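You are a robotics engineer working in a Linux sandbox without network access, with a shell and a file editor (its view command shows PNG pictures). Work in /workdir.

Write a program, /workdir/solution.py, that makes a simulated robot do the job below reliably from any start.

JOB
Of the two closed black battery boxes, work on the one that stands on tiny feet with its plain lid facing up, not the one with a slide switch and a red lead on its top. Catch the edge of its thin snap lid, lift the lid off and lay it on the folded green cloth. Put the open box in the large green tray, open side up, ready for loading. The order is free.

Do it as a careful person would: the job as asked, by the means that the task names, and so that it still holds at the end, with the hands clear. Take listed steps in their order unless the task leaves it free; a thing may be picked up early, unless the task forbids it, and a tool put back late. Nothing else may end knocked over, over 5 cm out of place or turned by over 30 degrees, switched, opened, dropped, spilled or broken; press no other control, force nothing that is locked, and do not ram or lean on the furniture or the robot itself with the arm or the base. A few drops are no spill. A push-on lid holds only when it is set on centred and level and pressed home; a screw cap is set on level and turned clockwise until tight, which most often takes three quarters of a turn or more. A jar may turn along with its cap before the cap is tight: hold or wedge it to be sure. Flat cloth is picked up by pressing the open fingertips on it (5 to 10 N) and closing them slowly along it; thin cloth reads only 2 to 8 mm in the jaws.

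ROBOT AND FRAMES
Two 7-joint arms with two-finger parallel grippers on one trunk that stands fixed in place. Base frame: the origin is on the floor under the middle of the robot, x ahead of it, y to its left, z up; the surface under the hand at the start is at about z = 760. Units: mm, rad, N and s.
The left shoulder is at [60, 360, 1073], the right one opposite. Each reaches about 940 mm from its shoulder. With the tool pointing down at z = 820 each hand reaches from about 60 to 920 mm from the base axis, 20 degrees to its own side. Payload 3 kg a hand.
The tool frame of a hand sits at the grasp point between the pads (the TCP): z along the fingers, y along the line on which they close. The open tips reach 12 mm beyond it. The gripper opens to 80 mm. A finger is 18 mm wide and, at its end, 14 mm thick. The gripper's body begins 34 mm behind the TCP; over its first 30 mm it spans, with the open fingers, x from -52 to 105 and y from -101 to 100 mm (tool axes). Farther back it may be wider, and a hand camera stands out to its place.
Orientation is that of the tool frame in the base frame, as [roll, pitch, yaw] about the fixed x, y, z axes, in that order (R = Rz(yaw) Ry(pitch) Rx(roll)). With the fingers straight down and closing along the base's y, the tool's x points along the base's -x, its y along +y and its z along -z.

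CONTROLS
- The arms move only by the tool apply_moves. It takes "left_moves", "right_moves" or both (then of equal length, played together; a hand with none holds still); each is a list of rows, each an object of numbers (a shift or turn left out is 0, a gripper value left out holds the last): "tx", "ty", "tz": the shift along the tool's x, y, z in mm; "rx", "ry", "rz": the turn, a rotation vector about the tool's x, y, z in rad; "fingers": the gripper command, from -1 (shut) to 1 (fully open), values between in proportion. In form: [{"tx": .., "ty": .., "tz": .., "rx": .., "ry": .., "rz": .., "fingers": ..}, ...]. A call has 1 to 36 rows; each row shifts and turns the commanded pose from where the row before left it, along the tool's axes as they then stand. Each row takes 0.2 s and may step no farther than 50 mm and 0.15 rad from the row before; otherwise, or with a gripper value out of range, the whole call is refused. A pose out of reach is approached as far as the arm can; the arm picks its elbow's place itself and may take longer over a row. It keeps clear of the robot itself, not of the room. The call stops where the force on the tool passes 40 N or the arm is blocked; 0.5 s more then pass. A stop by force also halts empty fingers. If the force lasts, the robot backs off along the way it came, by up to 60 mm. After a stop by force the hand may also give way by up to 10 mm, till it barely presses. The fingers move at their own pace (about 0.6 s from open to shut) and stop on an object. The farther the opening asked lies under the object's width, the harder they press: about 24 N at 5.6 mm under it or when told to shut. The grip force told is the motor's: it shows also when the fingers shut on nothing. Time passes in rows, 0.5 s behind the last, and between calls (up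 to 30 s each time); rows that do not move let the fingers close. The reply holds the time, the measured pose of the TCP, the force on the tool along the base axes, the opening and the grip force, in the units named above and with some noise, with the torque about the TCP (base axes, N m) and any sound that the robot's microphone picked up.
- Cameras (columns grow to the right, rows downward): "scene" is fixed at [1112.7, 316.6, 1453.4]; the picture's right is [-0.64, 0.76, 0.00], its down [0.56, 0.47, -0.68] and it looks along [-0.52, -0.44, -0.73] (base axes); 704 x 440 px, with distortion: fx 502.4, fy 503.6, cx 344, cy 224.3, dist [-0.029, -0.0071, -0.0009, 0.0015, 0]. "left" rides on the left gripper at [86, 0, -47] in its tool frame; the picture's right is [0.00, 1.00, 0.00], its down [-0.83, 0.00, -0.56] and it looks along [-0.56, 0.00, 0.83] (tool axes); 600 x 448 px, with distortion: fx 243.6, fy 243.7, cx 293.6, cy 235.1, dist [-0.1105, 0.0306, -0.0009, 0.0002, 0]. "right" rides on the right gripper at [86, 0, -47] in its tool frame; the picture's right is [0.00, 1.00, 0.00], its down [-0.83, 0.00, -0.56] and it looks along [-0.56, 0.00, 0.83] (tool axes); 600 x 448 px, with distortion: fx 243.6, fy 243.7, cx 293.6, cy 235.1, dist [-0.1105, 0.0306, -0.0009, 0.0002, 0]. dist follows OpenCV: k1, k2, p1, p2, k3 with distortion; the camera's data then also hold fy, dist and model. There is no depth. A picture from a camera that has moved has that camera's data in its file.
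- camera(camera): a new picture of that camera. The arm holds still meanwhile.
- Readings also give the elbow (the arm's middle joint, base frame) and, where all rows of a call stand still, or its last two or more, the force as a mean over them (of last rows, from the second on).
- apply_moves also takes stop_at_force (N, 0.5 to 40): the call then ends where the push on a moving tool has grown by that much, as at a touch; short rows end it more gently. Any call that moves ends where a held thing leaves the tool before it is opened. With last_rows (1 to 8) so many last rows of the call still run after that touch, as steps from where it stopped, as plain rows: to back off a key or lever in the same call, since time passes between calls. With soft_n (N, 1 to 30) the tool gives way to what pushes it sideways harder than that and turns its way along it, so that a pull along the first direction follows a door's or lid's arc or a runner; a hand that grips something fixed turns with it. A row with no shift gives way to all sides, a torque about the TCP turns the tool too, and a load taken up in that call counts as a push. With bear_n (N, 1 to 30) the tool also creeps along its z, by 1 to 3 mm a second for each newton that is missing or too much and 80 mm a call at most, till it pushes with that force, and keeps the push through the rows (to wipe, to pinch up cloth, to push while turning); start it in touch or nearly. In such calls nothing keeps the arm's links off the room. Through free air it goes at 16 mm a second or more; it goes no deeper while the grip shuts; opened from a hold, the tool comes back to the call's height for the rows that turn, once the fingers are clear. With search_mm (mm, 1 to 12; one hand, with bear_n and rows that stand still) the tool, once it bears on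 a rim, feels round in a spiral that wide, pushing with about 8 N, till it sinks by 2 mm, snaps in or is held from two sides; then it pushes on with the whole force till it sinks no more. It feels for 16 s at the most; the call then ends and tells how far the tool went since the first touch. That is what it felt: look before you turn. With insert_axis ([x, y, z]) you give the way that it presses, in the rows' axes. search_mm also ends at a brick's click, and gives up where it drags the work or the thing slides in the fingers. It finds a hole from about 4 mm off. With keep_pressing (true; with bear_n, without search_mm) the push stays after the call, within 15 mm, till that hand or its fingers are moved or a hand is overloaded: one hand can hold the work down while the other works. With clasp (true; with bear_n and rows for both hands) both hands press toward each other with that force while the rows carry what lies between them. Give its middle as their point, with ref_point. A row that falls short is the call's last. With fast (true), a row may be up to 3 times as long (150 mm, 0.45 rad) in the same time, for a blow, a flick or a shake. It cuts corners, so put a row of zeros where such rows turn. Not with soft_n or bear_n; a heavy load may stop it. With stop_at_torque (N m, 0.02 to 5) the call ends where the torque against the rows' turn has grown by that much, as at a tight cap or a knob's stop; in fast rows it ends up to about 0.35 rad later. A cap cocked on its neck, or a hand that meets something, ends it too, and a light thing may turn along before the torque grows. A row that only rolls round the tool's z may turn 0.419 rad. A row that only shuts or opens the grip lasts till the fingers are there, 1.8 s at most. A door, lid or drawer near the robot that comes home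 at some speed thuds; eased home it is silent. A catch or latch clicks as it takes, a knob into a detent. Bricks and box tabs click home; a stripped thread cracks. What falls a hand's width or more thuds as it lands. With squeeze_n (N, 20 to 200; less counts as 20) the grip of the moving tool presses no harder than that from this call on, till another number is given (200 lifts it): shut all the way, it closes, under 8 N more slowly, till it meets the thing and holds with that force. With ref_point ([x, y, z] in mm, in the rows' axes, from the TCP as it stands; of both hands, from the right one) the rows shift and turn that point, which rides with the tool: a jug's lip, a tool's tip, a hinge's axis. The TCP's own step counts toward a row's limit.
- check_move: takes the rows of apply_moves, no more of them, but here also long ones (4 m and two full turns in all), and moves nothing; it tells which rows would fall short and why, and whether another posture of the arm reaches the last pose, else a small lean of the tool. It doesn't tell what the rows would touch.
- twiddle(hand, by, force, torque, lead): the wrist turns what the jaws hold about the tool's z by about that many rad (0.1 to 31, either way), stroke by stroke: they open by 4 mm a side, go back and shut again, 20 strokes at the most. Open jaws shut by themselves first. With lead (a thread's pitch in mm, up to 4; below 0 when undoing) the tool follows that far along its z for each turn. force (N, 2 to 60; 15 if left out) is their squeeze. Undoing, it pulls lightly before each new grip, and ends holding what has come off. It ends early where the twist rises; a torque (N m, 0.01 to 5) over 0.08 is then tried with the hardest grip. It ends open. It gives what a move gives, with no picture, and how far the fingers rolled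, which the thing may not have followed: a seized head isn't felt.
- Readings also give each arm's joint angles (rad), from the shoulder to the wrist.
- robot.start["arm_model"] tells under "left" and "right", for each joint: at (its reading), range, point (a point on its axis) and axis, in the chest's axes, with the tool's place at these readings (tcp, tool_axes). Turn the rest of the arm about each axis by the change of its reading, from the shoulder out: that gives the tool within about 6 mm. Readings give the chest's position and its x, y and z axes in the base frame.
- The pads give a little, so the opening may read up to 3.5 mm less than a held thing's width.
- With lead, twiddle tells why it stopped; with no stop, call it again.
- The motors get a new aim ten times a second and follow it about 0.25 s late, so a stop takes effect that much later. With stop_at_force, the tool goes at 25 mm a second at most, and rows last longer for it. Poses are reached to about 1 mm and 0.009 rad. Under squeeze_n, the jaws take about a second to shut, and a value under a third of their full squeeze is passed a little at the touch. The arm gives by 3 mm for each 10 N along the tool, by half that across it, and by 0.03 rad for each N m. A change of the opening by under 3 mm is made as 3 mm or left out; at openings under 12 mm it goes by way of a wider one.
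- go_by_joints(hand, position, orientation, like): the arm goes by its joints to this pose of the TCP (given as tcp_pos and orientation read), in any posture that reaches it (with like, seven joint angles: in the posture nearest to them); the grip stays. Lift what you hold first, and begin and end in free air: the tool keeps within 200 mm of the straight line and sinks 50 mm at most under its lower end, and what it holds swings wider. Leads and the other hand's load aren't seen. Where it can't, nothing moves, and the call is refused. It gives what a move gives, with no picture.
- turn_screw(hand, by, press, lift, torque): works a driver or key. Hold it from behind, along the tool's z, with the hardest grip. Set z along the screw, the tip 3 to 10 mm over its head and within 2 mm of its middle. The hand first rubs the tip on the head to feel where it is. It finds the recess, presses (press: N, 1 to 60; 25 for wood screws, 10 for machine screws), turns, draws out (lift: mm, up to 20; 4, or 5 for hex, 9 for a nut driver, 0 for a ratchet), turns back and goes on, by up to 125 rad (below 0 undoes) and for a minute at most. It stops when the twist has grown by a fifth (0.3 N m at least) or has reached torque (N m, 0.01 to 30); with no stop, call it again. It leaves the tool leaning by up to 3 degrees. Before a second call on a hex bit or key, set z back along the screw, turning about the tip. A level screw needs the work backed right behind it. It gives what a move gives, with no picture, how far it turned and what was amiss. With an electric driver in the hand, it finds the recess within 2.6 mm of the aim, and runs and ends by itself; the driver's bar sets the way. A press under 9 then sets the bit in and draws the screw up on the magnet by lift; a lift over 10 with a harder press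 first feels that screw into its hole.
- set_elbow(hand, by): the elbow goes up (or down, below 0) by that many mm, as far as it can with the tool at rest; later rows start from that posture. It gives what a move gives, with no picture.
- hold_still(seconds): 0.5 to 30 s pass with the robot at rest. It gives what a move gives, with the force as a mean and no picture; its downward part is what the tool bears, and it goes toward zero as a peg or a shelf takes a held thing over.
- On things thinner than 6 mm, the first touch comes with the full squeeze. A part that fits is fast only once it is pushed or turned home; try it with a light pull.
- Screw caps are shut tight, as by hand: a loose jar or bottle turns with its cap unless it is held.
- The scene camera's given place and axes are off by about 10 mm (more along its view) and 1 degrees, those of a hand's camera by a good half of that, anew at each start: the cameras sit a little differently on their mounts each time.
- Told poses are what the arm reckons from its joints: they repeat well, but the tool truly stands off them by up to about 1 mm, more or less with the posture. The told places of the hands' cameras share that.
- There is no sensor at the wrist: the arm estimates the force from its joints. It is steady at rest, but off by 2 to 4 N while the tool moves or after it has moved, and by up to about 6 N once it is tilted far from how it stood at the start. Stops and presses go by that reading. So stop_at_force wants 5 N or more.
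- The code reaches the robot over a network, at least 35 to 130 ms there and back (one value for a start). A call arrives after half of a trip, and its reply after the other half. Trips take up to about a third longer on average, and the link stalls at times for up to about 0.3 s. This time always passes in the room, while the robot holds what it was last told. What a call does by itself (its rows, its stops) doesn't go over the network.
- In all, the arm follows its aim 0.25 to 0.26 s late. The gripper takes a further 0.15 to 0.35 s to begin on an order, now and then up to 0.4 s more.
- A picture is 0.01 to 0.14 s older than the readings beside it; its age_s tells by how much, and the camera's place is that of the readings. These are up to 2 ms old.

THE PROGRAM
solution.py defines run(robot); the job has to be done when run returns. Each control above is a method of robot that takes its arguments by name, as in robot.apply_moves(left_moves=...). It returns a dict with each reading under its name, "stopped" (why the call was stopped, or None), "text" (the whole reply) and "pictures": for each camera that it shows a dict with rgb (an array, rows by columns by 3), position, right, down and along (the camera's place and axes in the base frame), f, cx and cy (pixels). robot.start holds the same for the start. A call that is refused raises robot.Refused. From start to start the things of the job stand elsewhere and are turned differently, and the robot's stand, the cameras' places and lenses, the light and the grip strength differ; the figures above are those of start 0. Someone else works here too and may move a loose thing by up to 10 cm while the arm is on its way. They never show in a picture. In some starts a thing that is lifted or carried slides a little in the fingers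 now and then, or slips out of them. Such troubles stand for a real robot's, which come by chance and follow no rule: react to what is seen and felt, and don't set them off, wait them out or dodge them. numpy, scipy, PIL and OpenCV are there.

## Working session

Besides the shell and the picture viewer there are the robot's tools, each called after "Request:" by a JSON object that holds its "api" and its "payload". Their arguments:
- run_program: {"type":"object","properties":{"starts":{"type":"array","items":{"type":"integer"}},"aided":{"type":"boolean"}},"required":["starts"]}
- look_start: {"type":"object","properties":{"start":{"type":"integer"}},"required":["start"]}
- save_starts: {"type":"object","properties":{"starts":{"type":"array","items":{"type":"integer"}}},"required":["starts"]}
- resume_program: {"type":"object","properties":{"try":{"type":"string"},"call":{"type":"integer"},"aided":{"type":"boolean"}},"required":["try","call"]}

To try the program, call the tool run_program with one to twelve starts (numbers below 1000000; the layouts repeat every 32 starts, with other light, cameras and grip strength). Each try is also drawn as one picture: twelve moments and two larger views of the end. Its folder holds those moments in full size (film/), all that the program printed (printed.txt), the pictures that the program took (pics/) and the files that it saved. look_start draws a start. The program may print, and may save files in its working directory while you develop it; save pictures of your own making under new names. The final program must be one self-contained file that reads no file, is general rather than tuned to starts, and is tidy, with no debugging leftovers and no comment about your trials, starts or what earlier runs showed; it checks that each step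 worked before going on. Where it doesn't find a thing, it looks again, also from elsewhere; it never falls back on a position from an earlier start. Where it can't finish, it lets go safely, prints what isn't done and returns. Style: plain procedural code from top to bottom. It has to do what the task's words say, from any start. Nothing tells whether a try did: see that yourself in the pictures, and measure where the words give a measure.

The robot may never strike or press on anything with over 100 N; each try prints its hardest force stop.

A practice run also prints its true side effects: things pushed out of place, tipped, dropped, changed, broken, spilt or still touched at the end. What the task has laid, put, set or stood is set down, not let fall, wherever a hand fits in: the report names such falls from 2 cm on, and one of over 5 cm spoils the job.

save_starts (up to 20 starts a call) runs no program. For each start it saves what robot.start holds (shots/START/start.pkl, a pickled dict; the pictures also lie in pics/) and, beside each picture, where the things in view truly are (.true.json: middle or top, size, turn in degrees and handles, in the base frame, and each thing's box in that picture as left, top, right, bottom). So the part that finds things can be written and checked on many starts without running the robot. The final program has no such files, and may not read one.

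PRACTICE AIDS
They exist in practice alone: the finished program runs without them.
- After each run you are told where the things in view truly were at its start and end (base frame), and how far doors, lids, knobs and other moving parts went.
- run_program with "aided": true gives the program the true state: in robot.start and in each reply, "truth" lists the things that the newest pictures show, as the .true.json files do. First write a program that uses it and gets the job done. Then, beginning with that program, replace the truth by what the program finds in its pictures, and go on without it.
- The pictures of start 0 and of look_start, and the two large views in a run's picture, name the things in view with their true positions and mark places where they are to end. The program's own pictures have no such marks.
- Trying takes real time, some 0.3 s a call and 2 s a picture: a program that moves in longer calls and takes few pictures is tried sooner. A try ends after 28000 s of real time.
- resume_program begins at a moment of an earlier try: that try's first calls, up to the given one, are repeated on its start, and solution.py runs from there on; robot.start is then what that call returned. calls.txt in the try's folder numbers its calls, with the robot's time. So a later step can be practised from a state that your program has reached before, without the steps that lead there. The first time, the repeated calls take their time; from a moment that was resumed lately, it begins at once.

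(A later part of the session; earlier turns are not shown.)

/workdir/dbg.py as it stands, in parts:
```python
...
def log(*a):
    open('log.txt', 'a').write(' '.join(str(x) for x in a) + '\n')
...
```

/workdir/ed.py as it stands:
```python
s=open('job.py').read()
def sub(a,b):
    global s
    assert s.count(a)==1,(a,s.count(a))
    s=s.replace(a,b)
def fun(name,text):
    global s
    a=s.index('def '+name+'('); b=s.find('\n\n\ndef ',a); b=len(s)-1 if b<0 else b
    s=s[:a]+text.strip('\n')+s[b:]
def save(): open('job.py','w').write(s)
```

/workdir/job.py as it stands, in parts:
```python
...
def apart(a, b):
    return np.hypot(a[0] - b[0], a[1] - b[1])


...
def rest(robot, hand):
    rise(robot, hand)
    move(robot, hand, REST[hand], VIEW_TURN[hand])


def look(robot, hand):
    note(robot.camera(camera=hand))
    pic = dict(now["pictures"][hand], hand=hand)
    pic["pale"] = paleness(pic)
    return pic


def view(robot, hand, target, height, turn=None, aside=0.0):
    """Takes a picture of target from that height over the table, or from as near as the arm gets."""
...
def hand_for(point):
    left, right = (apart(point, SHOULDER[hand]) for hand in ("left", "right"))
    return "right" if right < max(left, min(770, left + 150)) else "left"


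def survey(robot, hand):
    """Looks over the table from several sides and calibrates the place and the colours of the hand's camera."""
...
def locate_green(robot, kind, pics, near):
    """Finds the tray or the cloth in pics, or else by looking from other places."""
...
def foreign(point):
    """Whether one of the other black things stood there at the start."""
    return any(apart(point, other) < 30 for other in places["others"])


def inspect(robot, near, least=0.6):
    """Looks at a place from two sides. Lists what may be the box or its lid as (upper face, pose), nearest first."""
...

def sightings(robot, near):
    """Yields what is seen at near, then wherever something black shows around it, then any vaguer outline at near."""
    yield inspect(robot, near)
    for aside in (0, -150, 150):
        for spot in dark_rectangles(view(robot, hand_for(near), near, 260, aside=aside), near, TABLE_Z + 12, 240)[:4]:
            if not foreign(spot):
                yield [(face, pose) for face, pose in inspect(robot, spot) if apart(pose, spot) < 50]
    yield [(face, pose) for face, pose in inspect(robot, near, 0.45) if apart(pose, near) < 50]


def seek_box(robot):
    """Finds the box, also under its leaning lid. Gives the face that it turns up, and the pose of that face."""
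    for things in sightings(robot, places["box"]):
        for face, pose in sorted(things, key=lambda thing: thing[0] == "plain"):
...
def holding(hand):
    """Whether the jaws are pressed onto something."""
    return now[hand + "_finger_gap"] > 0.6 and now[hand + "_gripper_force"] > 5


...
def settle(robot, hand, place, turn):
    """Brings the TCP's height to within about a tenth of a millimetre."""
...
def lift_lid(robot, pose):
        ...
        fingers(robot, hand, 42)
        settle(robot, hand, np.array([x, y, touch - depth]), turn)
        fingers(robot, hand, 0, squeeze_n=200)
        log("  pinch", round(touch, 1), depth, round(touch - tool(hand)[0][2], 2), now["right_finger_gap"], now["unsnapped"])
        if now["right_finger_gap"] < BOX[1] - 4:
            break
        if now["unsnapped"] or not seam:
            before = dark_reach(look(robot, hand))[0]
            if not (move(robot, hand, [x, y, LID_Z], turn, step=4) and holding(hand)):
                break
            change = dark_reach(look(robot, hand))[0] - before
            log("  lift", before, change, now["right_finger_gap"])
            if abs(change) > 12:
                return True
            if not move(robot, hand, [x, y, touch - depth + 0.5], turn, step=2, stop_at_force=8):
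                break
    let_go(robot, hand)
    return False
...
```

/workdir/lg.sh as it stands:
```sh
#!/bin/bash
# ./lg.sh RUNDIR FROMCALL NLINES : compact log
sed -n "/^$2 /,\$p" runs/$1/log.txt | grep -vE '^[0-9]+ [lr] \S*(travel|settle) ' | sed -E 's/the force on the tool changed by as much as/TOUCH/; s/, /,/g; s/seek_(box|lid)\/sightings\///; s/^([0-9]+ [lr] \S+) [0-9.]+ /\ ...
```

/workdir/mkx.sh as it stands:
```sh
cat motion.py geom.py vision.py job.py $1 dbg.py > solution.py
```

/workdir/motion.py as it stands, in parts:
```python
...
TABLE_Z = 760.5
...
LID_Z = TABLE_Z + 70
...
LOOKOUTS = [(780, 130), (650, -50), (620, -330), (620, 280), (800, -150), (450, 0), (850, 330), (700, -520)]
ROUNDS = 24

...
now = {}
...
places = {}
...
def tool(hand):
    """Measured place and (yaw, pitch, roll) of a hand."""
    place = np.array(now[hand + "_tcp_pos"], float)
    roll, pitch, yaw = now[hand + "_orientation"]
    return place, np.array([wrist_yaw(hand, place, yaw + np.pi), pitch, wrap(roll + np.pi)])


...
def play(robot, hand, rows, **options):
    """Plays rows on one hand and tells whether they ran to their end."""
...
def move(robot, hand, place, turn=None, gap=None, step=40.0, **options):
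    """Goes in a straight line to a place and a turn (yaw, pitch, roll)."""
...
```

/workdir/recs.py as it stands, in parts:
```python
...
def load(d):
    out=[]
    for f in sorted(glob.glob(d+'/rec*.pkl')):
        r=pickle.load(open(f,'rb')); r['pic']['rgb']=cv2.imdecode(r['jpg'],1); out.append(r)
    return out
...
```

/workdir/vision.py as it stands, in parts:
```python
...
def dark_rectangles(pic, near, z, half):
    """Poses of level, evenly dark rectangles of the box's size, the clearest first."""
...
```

View /workdir/pics/a.png

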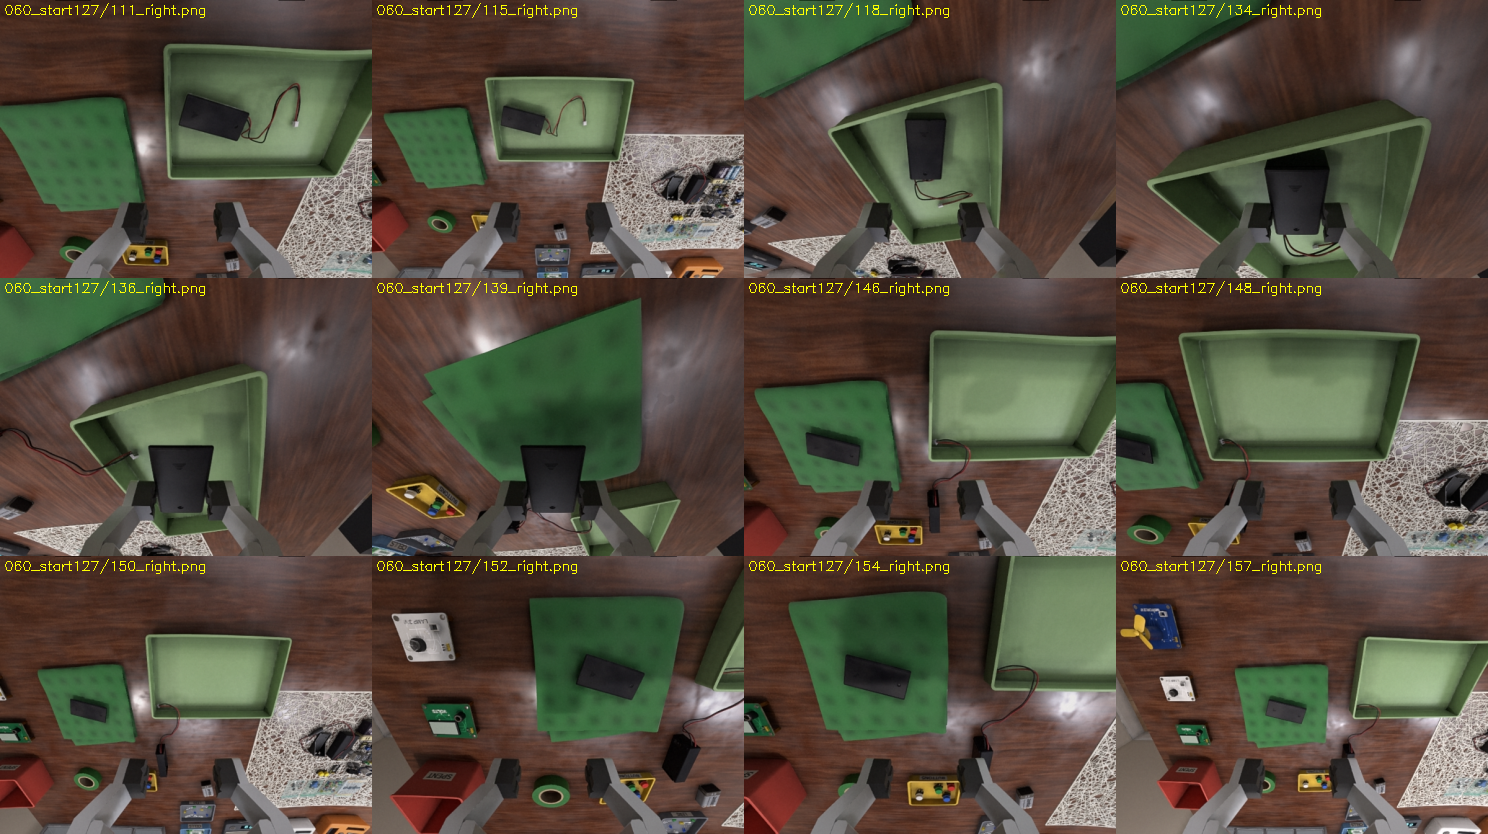

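```bash
cd /workdir && cat > t_kick.py <<'E'
import re,glob,ast,numpy as np
rows=[]
for d in sorted(glob.glob('runs/0[345]*_start*')):
    try: L=open(d+'/log.txt').read().split('\n')
    except: continue
    for i,l in enumerate(L):
        if l.startswith('  pinch') and 'PIC' in L[i+1] and 'lift_lid' in L[i+1]:
            p=l.split()
            def box(s):
                m=re.search(r"\('box', (\[.*?\]), (-?\d+), (\d+)\)",s); return (np.array(ast.literal_eval(m[1])),int(m[2]),int(m[3])) if m else None
            a=box(L[i+1]); 
            j=[k for k in range(i+2,min(i+5,len(L))) if 'PIC' in L[k]]
            if not j or not a: continue
            b=box(L[j[0]])
            f=re.search(r'\[([^\]]*)\] g ([\d.]+) ([\d.]+)',L[i-1])
            n=0;k=i-1
            while k>0 and 'feel_top' not in L[k]:
                n+=L[k].startswith('  pinch'); k-=1
            popped='pop' in L[i-1]
            rows.append((d[5:],p[2],p[3],p[4],popped,n,f[1],f[3],a[2],None if b is None else (int(np.hypot(*(b[0]-a[0])[:2])),int(b[0][2]-a[0][2]),(b[1]-a[1]+180)%360-180,b[2])))
print(len(rows))
from collections import defaultdict
G=defaultdict(list)
for r in rows:
    k=r[-1]; G[(r[1],r[4])].append('X' if k is None else k[0] if abs(k[1])<15 else f'up{k[0]}')
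for k in sorted(G): print(k,len(G[k]),G[k])
for r in rows:
    if r[-1] is None or r[-1][0]>4 or r[-1][3]>10: print(r)
E
python3 t_kick.py
```

```text
82
('0.8', False) 5 ['up1', 'up0', 'up0', 'up1', 'up1']
('1.3', False) 21 [0, 0, 0, 0, 7, 'up1', 'up1', 'up0', 'up0', 'up1', 'up0', 0, 0, 0, 0, 0, 0, 0, 0, 0, 0]
('1.6', True) 1 [0]
('1.9', True) 10 [1, 0, 0, 1, 0, 0, 1, 0, 0, 1]
('2.0', True) 2 [1, 0]
('2.1', True) 35 ['up0', 'up0', 0, 0, 0, 'up1', 0, 1, 0, 0, 0, 0, 0, 1, 0, 1, 0, 0, 0, 0, 1, 0, 1, 0, 0, 0, 0, 0, 0, 0, 29, 1, 0, 10, 0]
('2.3', True) 1 [1]
('4.3', False) 7 ['up1', 'up1', 'up1', 'up1', 'up1', 'up1', 'up1']
('031_start62', '1.3', '1.2', '1.2', False, 1, '-0.3, -0.8, -3.1', '29.0', 1, (7, 1, -16, 5))
('037_start31', '1.3', '1.3', '1.5', False, 0, '-1.9, -0.1, -1.5', '23.2', 179, (1, 42, -1, 180))
('037_start31', '0.8', '0.9', '1.0', False, 1, '-0.2, 0.3, 0.2', '23.2', 178, (1, 41, 0, 179))
('037_start31', '1.3', '1.2', '1.2', False, 0, '-0.8, -0.1, -1.4', '22.9', 180, (1, 42, 0, 180))
('037_start31', '0.8', '0.9', '0.7', False, 1, '-1.1, -0.1, -0.8', '23.0', 178, (0, 42, 0, 178))
('037_start31', '1.3', '1.2', '1.1', False, 0, '-1.2, -0.6, -1.6', '23.2', 179, (0, 41, 0, 179))
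('037_start31', '0.8', '0.7', '0.7', False, 1, '-0.6, -0.7, -0.5', '22.7', 178, (0, 40, -1, 179))
('037_start31', '1.3', '1.2', '1.2', False, 0, '-1.2, 0.9, -0.8', '22.7', 180, (0, 40, -1, 180))
('037_start31', '0.8', '0.7', '0.7', False, 1, '0.4, 0.6, -1.2', '22.7', 180, (1, 40, -1, 179))
('037_start31', '1.3', '1.4', '1.5', False, 0, '-0.7, 0.8, -0.7', '22.8', 180, (1, 41, 0, 180))
('037_start31', '1.3', '1.2', '1.3', False, 0, '-0.1, -0.4, -1.4', '24.0', 180, (0, 40, 0, 180))
('037_start31', '0.8', '0.7', '0.7', False, 1, '-0.5, 0.3, -1.3', '23.4', 180, (1, 40, 0, 179))
('057_start124', '2.1', '2.0', '1.9', True, 0, '0.3, 0.3, 2.3', '39.7', 1, (29, 0, -38, 1))
('058_start16', '2.1', '2.0', '31.9', True, 0, '1.2, 1.4, 0.6', '24.3', 1, (10, 0, -3, 1))
```

```bash
cd /workdir && cat > x12.py <<'E'


def run(robot):
    now.update(robot.start, unsnapped=True, regrips=0)
    hand = 'right'
    log('start', now.get('right_tcp_pos'), now.get('right_finger_gap'), now.get('right_gripper_force'), now.get('right_force'))
    (x, y, z), turn = tool(hand)
    MODE = 0
    if MODE == 0:
        move(robot, hand, [x, y, LID_Z], turn, step=4)
        look(robot, hand)
    if MODE == 1:
        look(robot, hand)
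        for dz in (0.5, 1, 1.5, 2, 3, 4, 6, 10, 20):
            move(robot, hand, [x, y, z + dz], turn, step=4)
            look(robot, hand)
E
bash mkx.sh x12.py
```

```text
(no output)
```

Request:
{"api": "resume_program", "payload": {"try": "060_start127", "call": 110, "aided": true}}

```text
start 127: the program ran to its end; ended at 168 s after 2 calls; force stops 0; side effects: box a/cap is still touched; picture: runs/061_start127/film.png
truly, at the start (base frame, mm): footed battery box middle [814.0, 173.0, 770.0], turned -94.0 degrees; folded cleaning cloth middle [646.0, -319.0, 770.0], turned 94.0 degrees; kit tray top [583.0, -90.0, 763.0], turned -90.0 degrees; kit tray middle [583.0, -90.0, 775.0], turned -90.0 degrees; red button cap middle [823.0, -223.0, 773.0], slid to -0.0 (shut 0.0, open 0.0); green button cap middle [831.0, -243.0, 773.0], slid to -0.0 (shut 0.0, open 0.0); propeller middle [508.0, -516.0, 804.0], turned to 0.0 degrees (shut 0.0, open 360.0); buttons tray middle [840.0, -250.0, 767.0], turned -90.0 degrees; blue button cap middle [853.0, -228.0, 773.0], slid to -0.0 (shut 0.0, open 0.0); barrel plug middle [700.0, 153.0, 766.0], turned 107.0 degrees; motor module middle [500.0, -510.0, 780.0], turned -90.0 degrees; white button cap middle [848.0, -275.0, 773.0], slid to -0.0 (shut 0.0, open 0.0); pliers middle [642.0, 808.0, 768.0], turned -85.0 degrees; worn grey nine volt battery middle [871.0, -80.0, 768.0], turned -76.0 degrees; lamp module middle [600.0, -510.0, 775.0], turned -90.0 degrees; black holder lead middle [744.0, 144.0, 764.0]
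truly, at the end (base frame, mm): footed battery box middle [594.0, -155.0, 771.0], turned -18.0 degrees; folded cleaning cloth middle [646.0, -319.0, 770.0], turned 94.0 degrees; kit tray top [583.0, -90.0, 763.0], turned -90.0 degrees; footed battery box lid middle [580.0, -150.0, 818.0], turned -16.0 degrees; black battery lead middle [587.0, -87.0, 774.0]; kit tray middle [583.0, -90.0, 775.0], turned -90.0 degrees; red button cap middle [823.0, -223.0, 773.0], slid to -0.0 (shut 0.0, open 0.0); red jumper wire middle [665.0, 362.0, 762.0]; green button cap middle [831.0, -243.0, 773.0], slid to -0.0 (shut 0.0, open 0.0); red jumper wire middle [679.0, 364.0, 762.0]; black jumper wire middle [670.0, 403.0, 762.0]; alkaline battery middle [698.0, 303.0, 768.0], turned 3.0 degrees; alkaline battery middle [698.0, 289.0, 768.0], turned 3.0 degrees; purple nine volt battery middle [697.0, 266.0, 769.0], turned -89.0 degrees; buttons tray middle [840.0, -250.0, 767.0], turned -90.0 degrees; orange jumper wire middle [686.0, 404.0, 762.0]
truly, parts that move: red button cap slides from 0 (shut) to 0 (open) mm: -0 at the start, -0 to -0 on the way, -0 at the end; green button cap slides from 0 (shut) to 0 (open) mm: -0 at the start, -0 to -0 on the way, -0 at the end; propeller turns from 0 (shut) to 360 (open) degrees: 0 at the start, 0 to 0 on the way, 0 at the end; blue button cap slides from 0 (shut) to 0 (open) mm: -0 at the start, -0 to -0 on the way, -0 at the end; white button cap slides from 0 (shut) to 0 (open) mm: -0 at the start, -0 to -0 on the way, -0 at the end; yellow button cap slides from 0 (shut) to 0 (open) mm: -0 at the start, -0 to -0 on the way, -0 at the end
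```

```bash
cd /workdir && cut -c1-220 runs/061_start127/log.txt; sed -i 's/MODE = 0/MODE = 1/' x12.py && bash mkx.sh x12.py
```

```text
start [580.1, -148.2, 792.9] 31.8 31.1 [0.0, -0.8, 1.9]
1 r  167.7 [579.9, -149.4, 829.6] [-3.138, 0.0, -1.848] [0.2, -0.4, 0.6] g 31.8 30.7 
2 PIC 0 r look ('box', [594, -155, 771], -18, 0) ('box lid', [580, -150, 818], -16, 1)
```

Request:
{"api": "resume_program", "payload": {"try": "060_start127", "call": 110, "aided": true}}

```text
start 127: the program ran to its end; ended at 177 s after 19 calls; force stops 0; side effects: box a/cap is still touched; picture: runs/062_start127/film.png
truly, at the start (base frame, mm): footed battery box middle [814.0, 173.0, 770.0], turned -94.0 degrees; folded cleaning cloth middle [646.0, -319.0, 770.0], turned 94.0 degrees; kit tray top [583.0, -90.0, 763.0], turned -90.0 degrees; kit tray middle [583.0, -90.0, 775.0], turned -90.0 degrees; red button cap middle [823.0, -223.0, 773.0], slid to -0.0 (shut 0.0, open 0.0); green button cap middle [831.0, -243.0, 773.0], slid to -0.0 (shut 0.0, open 0.0); propeller middle [508.0, -516.0, 804.0], turned to 0.0 degrees (shut 0.0, open 360.0); buttons tray middle [840.0, -250.0, 767.0], turned -90.0 degrees; blue button cap middle [853.0, -228.0, 773.0], slid to -0.0 (shut 0.0, open 0.0); barrel plug middle [700.0, 153.0, 766.0], turned 107.0 degrees; motor module middle [500.0, -510.0, 780.0], turned -90.0 degrees; white button cap middle [848.0, -275.0, 773.0], slid to -0.0 (shut 0.0, open 0.0); pliers middle [642.0, 808.0, 768.0], turned -85.0 degrees; worn grey nine volt battery middle [871.0, -80.0, 768.0], turned -76.0 degrees; lamp module middle [600.0, -510.0, 775.0], turned -90.0 degrees; black holder lead middle [744.0, 144.0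, 764.0]
truly, at the end (base frame, mm): footed battery box middle [581.0, -149.0, 771.0], turned -15.0 degrees; folded cleaning cloth middle [646.0, -319.0, 770.0], turned 94.0 degrees; kit tray top [583.0, -90.0, 763.0], turned -90.0 degrees; footed battery box lid middle [581.0, -149.0, 802.0], turned -16.0 degrees; kit tray middle [583.0, -90.0, 775.0], turned -90.0 degrees; red battery lead middle [574.0, -83.0, 776.0]; black battery lead middle [575.0, -80.0, 775.0]; footed box plug middle [588.0, -47.0, 766.0], turned 91.0 degrees; red button cap middle [823.0, -223.0, 773.0], slid to -0.0 (shut 0.0, open 0.0); red jumper pin middle [652.0, 327.0, 763.0], turned 162.0 degrees; red jumper pin middle [666.0, 301.0, 763.0], turned -80.0 degrees; green button cap middle [831.0, -243.0, 773.0], slid to -0.0 (shut 0.0, open 0.0); red jumper wire middle [665.0, 362.0, 762.0]; red jumper pin middle [650.0, 422.0, 763.0], turned 106.0 degrees; black jumper pin middle [680.0, 360.0, 763.0], turned -73.0 degrees; red jumper wire middle [679.0, 364.0, 762.0]
truly, parts that move: red button cap slides from 0 (shut) to 0 (open) mm: -0 at the start, -0 to -0 on the way, -0 at the end; green button cap slides from 0 (shut) to 0 (open) mm: -0 at the start, -0 to -0 on the way, -0 at the end; propeller turns from 0 (shut) to 360 (open) degrees: 0 at the start, 0 to 0 on the way, 0 at the end; blue button cap slides from 0 (shut) to 0 (open) mm: -0 at the start, -0 to -0 on the way, -0 at the end; white button cap slides from 0 (shut) to 0 (open) mm: -0 at the start, -0 to -0 on the way, -0 at the end
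```

```bash
cd /workdir && cut -c1-200 runs/062_start127/log.txt; python3 - <<'E'
import recs
R=recs.load('runs/062_start127')
for t in R[0]['truth']: print({k:v for k,v in t.items() if k!='box'})
E
```

```text
start [580.0, -148.1, 792.7] 31.8 30.8 [0.0, -0.8, 1.9]
1 PIC 0 r look ('box', [581, -148, 771], -16, 0) ('box lid', [581, -149, 782], -16, 0)
2 r  166.0 [580.0, -148.0, 792.7] [-3.138, 0.002, -1.848] [0.1, -1.1, 1.9] g 31.8 31.1 
3 PIC 1 r look ('box', [581, -148, 771], -16, 0) ('box lid', [581, -149, 782], -16, 0)
4 r  167.3 [579.0, -148.6, 792.8] [-3.138, 0.0, -1.848] [-0.1, -1.4, 0.5] g 31.8 30.8 
5 PIC 2 r look ('box', [580, -149, 771], -16, 0) ('box lid', [580, -149, 782], -16, 0)
6 r  168.5 [580.5, -148.0, 794.2] [-3.138, 0.0, -1.848] [0.2, 0.4, -1.5] g 31.8 30.9 
7 PIC 3 r look ('box', [581, -149, 771], -15, 0) ('box lid', [581, -148, 783], -16, 1)
8 r  169.8 [580.5, -148.0, 794.2] [-3.138, 0.0, -1.848] [0.2, 0.5, -1.6] g 31.8 30.7 
9 PIC 4 r look ('box', [581, -149, 771], -15, 0) ('box lid', [581, -148, 783], -16, 0)
10 r  171.1 [579.9, -148.1, 796.5] [-3.138, 0.0, -1.848] [2.0, -0.7, 0.0] g 31.8 31.1 
11 PIC 5 r look ('box', [581, -149, 771], -15, 0) ('box lid', [580, -149, 785], -16, 1)
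12 r  172.3 [579.8, -148.1, 796.4] [-3.138, 0.0, -1.848] [2.0, -0.7, 0.0] g 31.8 30.6 
13 PIC 6 r look ('box', [581, -149, 771], -15, 0) ('box lid', [580, -149, 785], -16, 0)
14 r  173.6 [579.7, -148.3, 798.3] [-3.138, 0.0, -1.848] [1.0, -1.8, -0.4] g 31.8 30.6 
15 PIC 7 r look ('box', [581, -149, 771], -15, 0) ('box lid', [580, -149, 787], -16, 0)
16 r  175.1 [579.8, -148.1, 803.0] [-3.138, 0.0, -1.848] [-0.8, -2.2, -0.1] g 31.8 30.7 
17 PIC 8 r look ('box', [581, -149, 771], -15, 0) ('box lid', [580, -149, 792], -16, 1)
18 r  176.7 [580.7, -148.0, 812.7] [-3.138, 0.0, -1.848] [0.2, -1.1, 0.6] g 31.8 30.8 
19 PIC 9 r look ('box', [581, -149, 771], -15, 0) ('box lid', [581, -149, 802], -16, 0)
{'name': 'footed battery box', 'centre': [581.0, -148.0, 771.0], 'size': [33.0, 68.0, 17.0], 'yaw': -16.0, 'tilt': 0, 'foot_top_z': [762.0, 780.0]}
{'name': 'folded cleaning cloth', 'centre': [646.0, -319.0, 770.0], 'size': [161.0, 168.0, 20.0], 'yaw': 94.0, 'tilt': 0, 'foot_top_z': [759.0, 781.0]}
{'name': 'kit tray', 'top': [583.0, -90.0, 763.0], 'size': [208.0, 128.0], 'yaw': -90.0}
{'name': 'footed battery box lid', 'centre': [581.0, -149.0, 782.0], 'size': [33.0, 68.0, 2.0], 'yaw': -16.0, 'tilt': 0, 'foot_top_z': [780.0, 783.0], 'handles': [[581.0, -149.0, 782.0]]}
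{'name': 'kit tray', 'centre': [583.0, -90.0, 775.0], 'size': [216.0, 136.0, 28.0], 'yaw': -90.0, 'tilt': 0, 'foot_top_z': [760.0, 789.0]}
{'name': 'red battery lead', 'centre': [574.0, -83.0, 776.0], 'corners': [[606.0, -108.0, 769.0], [585.0, -48.0, 766.0], [543.0, -57.0, 767.0], [577.0, -113.0, 774.0]], 'top_z': 791.0}
{'name': 'black battery lead', 'centre': [576.0, -80.0, 774.0], 'corners': [[607.0, -101.0, 771.0], [585.0, -46.0, 766.0], [545.0, -57.0, 766.0], [579.0, -114.0, 771.0]], 'top_z': 790.0}
{'name': 'footed box plug', 'centre': [588.0, -47.0, 766.0], 'size': [6.0, 4.0, 7.0], 'yaw': 91.0, 'tilt': 96, 'foot_top_z': [763.0, 769.0]}
```

```bash
cd /workdir && cat > x12.py <<'E'


def run(robot):
    now.update(robot.start, unsnapped=True, regrips=0)
    hand = 'right'
    (x, y, z), turn = tool(hand)
    for k in range(16):
        move(robot, hand, [x, y, z + 12], turn, step=4)
        look(robot, hand)
        b = [t for t in now['truth'] if t['name'] == 'footed battery box']
        if not b or apart(b[0]['centre'], (581, -148)) > 3.5:
            break
        settle(robot, hand, np.array([x, y, z]), turn[:2])
E
bash mkx.sh x12.py
```

```text
(no output)
```

Request:
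{"api": "resume_program", "payload": {"try": "060_start127", "call": 110, "aided": true}}

```text
start 127: the program ran to its end; ended at 274 s after 93 calls; force stops 0; side effects: box a/cap is still touched; picture: runs/063_start127/film.png
truly, at the start (base frame, mm): footed battery box middle [814.0, 173.0, 770.0], turned -94.0 degrees; folded cleaning cloth middle [646.0, -319.0, 770.0], turned 94.0 degrees; kit tray top [583.0, -90.0, 763.0], turned -90.0 degrees; kit tray middle [583.0, -90.0, 775.0], turned -90.0 degrees; red button cap middle [823.0, -223.0, 773.0], slid to -0.0 (shut 0.0, open 0.0); green button cap middle [831.0, -243.0, 773.0], slid to -0.0 (shut 0.0, open 0.0); propeller middle [508.0, -516.0, 804.0], turned to 0.0 degrees (shut 0.0, open 360.0); buttons tray middle [840.0, -250.0, 767.0], turned -90.0 degrees; blue button cap middle [853.0, -228.0, 773.0], slid to -0.0 (shut 0.0, open 0.0); barrel plug middle [700.0, 153.0, 766.0], turned 107.0 degrees; motor module middle [500.0, -510.0, 780.0], turned -90.0 degrees; white button cap middle [848.0, -275.0, 773.0], slid to -0.0 (shut 0.0, open 0.0); pliers middle [642.0, 808.0, 768.0], turned -85.0 degrees; worn grey nine volt battery middle [871.0, -80.0, 768.0], turned -76.0 degrees; lamp module middle [600.0, -510.0, 775.0], turned -90.0 degrees; black holder lead middle [744.0, 144.0, 764.0]
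truly, at the end (base frame, mm): footed battery box middle [580.0, -148.0, 771.0], turned -14.0 degrees; folded cleaning cloth middle [646.0, -319.0, 770.0], turned 94.0 degrees; kit tray top [582.0, -90.0, 763.0], turned -90.0 degrees; footed battery box lid middle [580.0, -148.0, 782.0], turned -16.0 degrees; kit tray middle [582.0, -90.0, 775.0], turned -90.0 degrees; red battery lead middle [572.0, -82.0, 775.0]; black battery lead middle [574.0, -79.0, 774.0]; footed box plug middle [586.0, -49.0, 766.0], turned 87.0 degrees; red button cap middle [823.0, -223.0, 773.0], slid to -0.0 (shut 0.0, open 0.0); red jumper pin middle [652.0, 327.0, 763.0], turned 162.0 degrees; green button cap middle [831.0, -243.0, 773.0], slid to -0.0 (shut 0.0, open 0.0); red jumper pin middle [666.0, 301.0, 763.0], turned -80.0 degrees; red jumper wire middle [665.0, 362.0, 762.0]; red jumper pin middle [650.0, 422.0, 763.0], turned 106.0 degrees; black jumper pin middle [680.0, 360.0, 763.0], turned -73.0 degrees; red jumper wire middle [679.0, 364.0, 762.0]
truly, parts that move: red button cap slides from 0 (shut) to 0 (open) mm: -0 at the start, -0 to -0 on the way, -0 at the end; green button cap slides from 0 (shut) to 0 (open) mm: -0 at the start, -0 to -0 on the way, -0 at the end; propeller turns from 0 (shut) to 360 (open) degrees: 0 at the start, 0 to 0 on the way, 0 at the end; blue button cap slides from 0 (shut) to 0 (open) mm: -0 at the start, -0 to -0 on the way, -0 at the end; white button cap slides from 0 (shut) to 0 (open) mm: -0 at the start, -0 to -0 on the way, -0 at the end
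```

```bash
cd /workdir && grep -E "PIC|heard" runs/063_start127/log.txt | cut -c1-160
```

```text
2 PIC 0 r look ('box', [579, -149, 771], -18, 0) ('box lid', [580, -149, 793], -16, 1)
5 PIC 1 r look ('box', [580, -148, 771], -20, 0) ('box lid', [580, -149, 793], -16, 1)
14 PIC 2 r look ('box', [580, -149, 771], -18, 0) ('box lid', [580, -149, 792], -16, 0)
20 PIC 3 r look ('box', [581, -149, 771], -17, 0) ('box lid', [580, -149, 793], -16, 0)
25 PIC 4 r look ('box', [580, -149, 771], -17, 0) ('box lid', [580, -148, 793], -15, 0)
30 PIC 5 r look ('box', [580, -148, 771], -17, 0) ('box lid', [580, -149, 793], -16, 0)
34 PIC 6 r look ('box', [580, -148, 771], -16, 0) ('box lid', [581, -149, 793], -16, 0)
40 PIC 7 r look ('box', [580, -149, 771], -16, 0) ('box lid', [581, -149, 793], -16, 0)
43 PIC 8 r look ('box', [580, -149, 771], -16, 0) ('box lid', [580, -149, 793], -16, 1)
46 PIC 9 r look ('box', [580, -149, 771], -16, 0) ('box lid', [580, -148, 794], -16, 0)
53 PIC 10 r look ('box', [581, -149, 771], -16, 0) ('box lid', [580, -149, 793], -16, 0)
61 PIC 11 r look ('box', [580, -148, 771], -16, 0) ('box lid', [580, -149, 792], -16, 1)
70 PIC 12 r look ('box', [580, -149, 771], -15, 0) ('box lid', [581, -149, 793], -16, 0)
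77 PIC 13 r look ('box', [580, -149, 771], -14, 0) ('box lid', [580, -148, 793], -16, 0)
85 PIC 14 r look ('box', [580, -148, 771], -15, 0) ('box lid', [581, -149, 793], -16, 1)
91 PIC 15 r look ('box', [580, -149, 771], -14, 0) ('box lid', [581, -149, 793], -16, 1)
```

```bash
cd /workdir && cat > x12.py <<'E'


def run(robot):
    now.update(robot.start, unsnapped=True, regrips=0)
    hand = 'right'
    (x, y, z), turn = tool(hand)
    for up in (4, 8, 16, 24, 32, 40, 60):
        play(robot, hand, [{"tz": float(tool(hand)[0][2] - z - up) / 2}] * 2)
        look(robot, hand)
E
bash mkx.sh x12.py
```

```text
(no output)
```

Request:
{"api": "resume_program", "payload": {"try": "060_start127", "call": 110, "aided": true}}

```text
start 127: the program ran to its end; ended at 172 s after 14 calls; force stops 0; side effects: box a/cap is still touched; picture: runs/064_start127/film.png
truly, at the start (base frame, mm): footed battery box middle [814.0, 173.0, 770.0], turned -94.0 degrees; folded cleaning cloth middle [646.0, -319.0, 770.0], turned 94.0 degrees; kit tray top [583.0, -90.0, 763.0], turned -90.0 degrees; kit tray middle [583.0, -90.0, 775.0], turned -90.0 degrees; red button cap middle [823.0, -223.0, 773.0], slid to -0.0 (shut 0.0, open 0.0); green button cap middle [831.0, -243.0, 773.0], slid to -0.0 (shut 0.0, open 0.0); propeller middle [508.0, -516.0, 804.0], turned to 0.0 degrees (shut 0.0, open 360.0); buttons tray middle [840.0, -250.0, 767.0], turned -90.0 degrees; blue button cap middle [853.0, -228.0, 773.0], slid to -0.0 (shut 0.0, open 0.0); barrel plug middle [700.0, 153.0, 766.0], turned 107.0 degrees; motor module middle [500.0, -510.0, 780.0], turned -90.0 degrees; white button cap middle [848.0, -275.0, 773.0], slid to -0.0 (shut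 0.0, open 0.0); pliers middle [642.0, 808.0, 768.0], turned -85.0 degrees; worn grey nine volt battery middle [871.0, -80.0, 768.0], turned -76.0 degrees; lamp module middle [600.0, -510.0, 775.0], turned -90.0 degrees; black holder lead middle [744.0, 144.0, 764.0]
truly, at the end (base frame, mm): footed battery box middle [580.0, -149.0, 771.0], turned -17.0 degrees; folded cleaning cloth middle [646.0, -319.0, 770.0], turned 94.0 degrees; kit tray top [583.0, -90.0, 763.0], turned -90.0 degrees; footed battery box lid middle [580.0, -149.0, 842.0], turned -16.0 degrees; red battery lead middle [574.0, -83.0, 776.0]; black battery lead middle [576.0, -80.0, 775.0]; kit tray middle [583.0, -90.0, 775.0], turned -90.0 degrees; footed box plug middle [588.0, -47.0, 766.0], turned 91.0 degrees; red jumper pin middle [652.0, 327.0, 763.0], turned 162.0 degrees; red button cap middle [823.0, -223.0, 773.0], slid to -0.0 (shut 0.0, open 0.0); red jumper pin middle [666.0, 301.0, 763.0], turned -80.0 degrees; red jumper wire middle [665.0, 362.0, 762.0]; red jumper pin middle [650.0, 422.0, 763.0], turned 106.0 degrees; black jumper pin middle [680.0, 360.0, 763.0], turned -73.0 degrees; red jumper wire middle [679.0, 364.0, 762.0]; green button cap middle [831.0, -243.0, 773.0], slid to -0.0 (shut 0.0, open 0.0)
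truly, parts that move: red button cap slides from 0 (shut) to 0 (open) mm: -0 at the start, -0 to -0 on the way, -0 at the end; green button cap slides from 0 (shut) to 0 (open) mm: -0 at the start, -0 to -0 on the way, -0 at the end; propeller turns from 0 (shut) to 360 (open) degrees: 0 at the start, 0 to 0 on the way, 0 at the end; blue button cap slides from 0 (shut) to 0 (open) mm: -0 at the start, -0 to -0 on the way, -0 at the end; white button cap slides from 0 (shut) to 0 (open) mm: -0 at the start, -0 to -0 on the way, -0 at the end
```

```bash
cd /workdir && cut -c1-160 runs/064_start127/log.txt; ./lg.sh 057_start124 50 30 | grep -A6 -B3 pinch | head -30
```

```text
1 r  165.7 [579.3, -148.5, 794.9] [-3.138, 0.0, -1.848] [1.6, -0.2, 1.4] g 31.8 30.7 
2 PIC 0 r look ('box', [580, -149, 771], -17, 0) ('box lid', [580, -149, 784], -16, 0)
3 r  166.8 [579.8, -148.7, 801.4] [-3.138, 0.0, -1.848] [-0.4, -1.3, 0.0] g 31.8 30.8 
4 PIC 1 r look ('box', [580, -149, 771], -17, 0) ('box lid', [580, -149, 790], -16, 1)
5 r  167.8 [579.7, -148.4, 809.1] [-3.138, 0.002, -1.848] [1.2, -1.6, 1.0] g 31.8 31.2 
6 PIC 2 r look ('box', [580, -149, 771], -17, 0) ('box lid', [580, -149, 798], -16, 1)
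7 r  168.9 [579.6, -148.7, 816.3] [-3.138, 0.0, -1.848] [-1.7, -1.4, -0.2] g 31.8 30.8 
8 PIC 3 r look ('box', [580, -149, 771], -17, 0) ('box lid', [580, -149, 805], -16, 1)
9 r  170.0 [579.8, -148.8, 825.0] [-3.138, 0.002, -1.848] [-0.8, -1.3, -0.2] g 31.8 30.9 
10 PIC 4 r look ('box', [580, -149, 771], -17, 0) ('box lid', [580, -149, 814], -16, 1)
11 r  171.1 [579.6, -148.8, 832.3] [-3.138, 0.0, -1.848] [0.2, -0.3, 1.0] g 31.8 31.1 
12 PIC 5 r look ('box', [580, -149, 771], -17, 0) ('box lid', [580, -149, 821], -16, 0)
13 r  172.1 [579.8, -148.4, 852.8] [-3.138, 0.0, -1.848] [-0.2, -1.3, -0.1] g 31.8 31.3 
14 PIC 6 r look ('box', [580, -149, 771], -17, 0) ('box lid', [580, -149, 842], -16, 1)
55 r lift_lid [648.6,-146.4,800.0] [3.14,-0.002,2.429] [0.5,0.4,0.6] g 15.0 0.2 
56 r lift_lid/fingers [648.6,-146.3,799.9] [-3.135,0.0,2.43] [0.8,0.5,0.8] g 42.0 0.0 
62 r lift_lid/fingers [648.6,-146.3,792.2] [3.136,0.005,2.43] [0.3,0.3,2.3] g 31.8 39.7 heard: pop
 pinch 794.1 2.1 2.0 1.9 31.8 True
63 r lift_lid (box[648,-146,771],-130,1) (lid[648,-146,781],-130,1)
64 r lift_lid [649.1,-146.1,830.1] [-3.136,0.001,2.429] [0.6,1.6,0.1] g 31.8 40.1 
65 r lift_lid (box[619,-153,771],-168,1) (lid[649,-146,819],-130,0)
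 lift 53 -36 31.8
66 r lift_lid [648.8,-146.0,792.1] [3.14,-0.002,2.429] [-0.6,-1.0,1.1] g 31.8 40.4 
67 r lift_lid/fingers [648.7,-146.0,792.1] [3.14,-0.002,2.435] [0.6,-1.0,0.8] g 41.8 0.1 
72 r lift_lid/fingers [649.0,-146.4,792.8] [-3.134,0.0,2.434] [-0.7,0.2,1.7] g 0.0 28.9 
 pinch 794.1 1.3 1.3 1.3 0.0 True
73 r lift_lid/let_go/rise [648.9,-146.6,835.4] [-3.138,0.002,2.435] [-1.4,0.9,-0.5] g 0.0 29.4 
75 r inspect (box[619,-153,771],-168,1) (lid[656,-139,774],-138,18)
 thing hollow [ 619.4 -153.8 779.1] [101.8 -0.1 0.9] 0.88 0.11 0.205 0.35
 thing plain [ 655. -139.4 772.7] [128.9 -8.5 12.9] 0.88 0.03 0.039 0.11
79 r view (box[619,-153,771],-168,1) (lid[656,-139,774],-138,18)
81 r inspect (box[619,-153,771],-168,1) (lid[656,-139,774],-138,18)
```

```bash
cd /workdir && cat > /tmp/e.py <<'E'
exec(open('ed.py').read())
sub('''            if not (move(robot, hand, [x, y, LID_Z], turn, step=4) and holding(hand)):
''','''            move(robot, hand, [x, y, touch - depth + 4], turn, step=0.5)
            if not (move(robot, hand, [x, y, LID_Z], turn, step=4) and holding(hand)):
''')
fun('sightings','''
def sightings(robot, near):
    """Yields what is seen at near, then wherever something black shows around it, then any vaguer outline at near."""
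    yield inspect(robot, near)
    visited = []
    for shift in SEARCH:
        centre = near[:2] + shift
        for spot in dark_rectangles(view(robot, hand_for(centre), centre, 260), centre, TABLE_Z + 12, 240)[:4]:
            if apart(spot, near) < 300 and not foreign(spot) and all(apart(spot, other) > 15 for other in visited):
                visited.append(spot)
                yield [(face, pose) for face, pose in inspect(robot, spot) if apart(pose, spot) < 50]
    yield [(face, pose) for face, pose in inspect(robot, near, 0.45) if apart(pose, near) < 50]
''')
save()
m=open('motion.py').read()
m=m.replace("ROUNDS = 24","SEARCH = np.array([(0, 0), (130, 0), (60, -150), (60, 150), (-100, 0)])\nROUNDS = 24")
open('motion.py','w').write(m)
E
python3 /tmp/e.py; cat > x13.py <<'E'


def prepare(robot):
    play(robot, 'right', [{}])
    pics = survey(robot, "right")
    locate_green(robot, "tray", pics, (620, -150))
    locate_green(robot, "cloth", pics, (620, -330))
    rest(robot, "right")
    survey(robot, "left")
    places.update(lead=1.3, box=np.array([581, -149, 779, 1.29, 0, 0, 32.]), lid=np.array([646., -319, 792]), others=[np.array([739, 228.]), np.array([734, 175.])])
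    now.update(unsnapped=True)
E
bash mkx.sh x13.py
```

```text
(no output)
```

Request:
{"api": "resume_program", "payload": {"try": "060_start127", "call": 118, "aided": true}}

```text
start 127: the program ran to its end; ended at 504 s after 215 calls; force stops 0; side effects: box a tipped; box a is still touched; picture: runs/065_start127/film.png
truly, at the start (base frame, mm): footed battery box middle [814.0, 173.0, 770.0], turned -94.0 degrees; folded cleaning cloth middle [646.0, -319.0, 770.0], turned 94.0 degrees; kit tray top [583.0, -90.0, 763.0], turned -90.0 degrees; kit tray middle [583.0, -90.0, 775.0], turned -90.0 degrees; red button cap middle [823.0, -223.0, 773.0], slid to -0.0 (shut 0.0, open 0.0); green button cap middle [831.0, -243.0, 773.0], slid to -0.0 (shut 0.0, open 0.0); propeller middle [508.0, -516.0, 804.0], turned to 0.0 degrees (shut 0.0, open 360.0); buttons tray middle [840.0, -250.0, 767.0], turned -90.0 degrees; blue button cap middle [853.0, -228.0, 773.0], slid to -0.0 (shut 0.0, open 0.0); barrel plug middle [700.0, 153.0, 766.0], turned 107.0 degrees; motor module middle [500.0, -510.0, 780.0], turned -90.0 degrees; white button cap middle [848.0, -275.0, 773.0], slid to -0.0 (shut 0.0, open 0.0); pliers middle [642.0, 808.0, 768.0], turned -85.0 degrees; worn grey nine volt battery middle [871.0, -80.0, 768.0], turned -76.0 degrees; lamp module middle [600.0, -510.0, 775.0], turned -90.0 degrees; black holder lead middle [744.0, 144.0, 764.0]
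truly, at the end (base frame, mm): footed battery box middle [480.0, -484.0, 999.0], turned 173.0 degrees; folded cleaning cloth middle [646.0, -319.0, 770.0], turned 93.0 degrees; kit tray top [583.0, -89.0, 763.0], turned -90.0 degrees; red battery lead middle [433.0, -480.0, 963.0]; black battery lead middle [437.0, -472.0, 951.0]; footed box plug middle [423.0, -499.0, 882.0], turned 109.0 degrees; propeller middle [508.0, -516.0, 804.0], turned to 0.0 degrees (shut 0.0, open 360.0); motor module middle [500.0, -510.0, 780.0], turned -90.0 degrees; lamp module middle [600.0, -510.0, 775.0], turned -90.0 degrees; alkaline battery middle [698.0, 303.0, 768.0], turned 3.0 degrees; alkaline battery middle [698.0, 289.0, 768.0], turned 3.0 degrees; purple nine volt battery middle [697.0, 266.0, 769.0], turned -89.0 degrees; voltmeter module middle [700.0, -510.0, 771.0], turned -90.0 degrees; red battery lead middle [715.0, 202.0, 771.0]; footed battery box lid middle [638.0, -321.0, 781.0], turned -15.0 degrees; microphone board middle [747.0, 301.0, 766.0], turned -90.0 degrees
truly, parts that move: red button cap slides from 0 (shut) to 0 (open) mm: -0 at the start, -0 to -0 on the way, -0 at the end; green button cap slides from 0 (shut) to 0 (open) mm: -0 at the start, -0 to -0 on the way, -0 at the end; propeller turns from 0 (shut) to 360 (open) degrees: 0 at the start, 0 to 0 on the way, 0 at the end; blue button cap slides from 0 (shut) to 0 (open) mm: -0 at the start, -0 to -0 on the way, -0 at the end; white button cap slides from 0 (shut) to 0 (open) mm: -0 at the start, -0 to -0 on the way, -0 at the end; yellow button cap slides from 0 (shut) to 0 (open) mm: -0 at the start, -0 to -0 on the way, -0 at the end; footed battery box switch slides from -3 (shut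) to 0 (open) mm: -3 at the start, -3 to -3 on the way, -3 at the end; flat battery box switch slides from -3 (shut) to 0 (open) mm: -0 at the start, -0 to -0 on the way, -0 at the end
Stopped: the battery box was not found
Done: the lid lies on the cloth
NOT done: the open box stands in the tray
```

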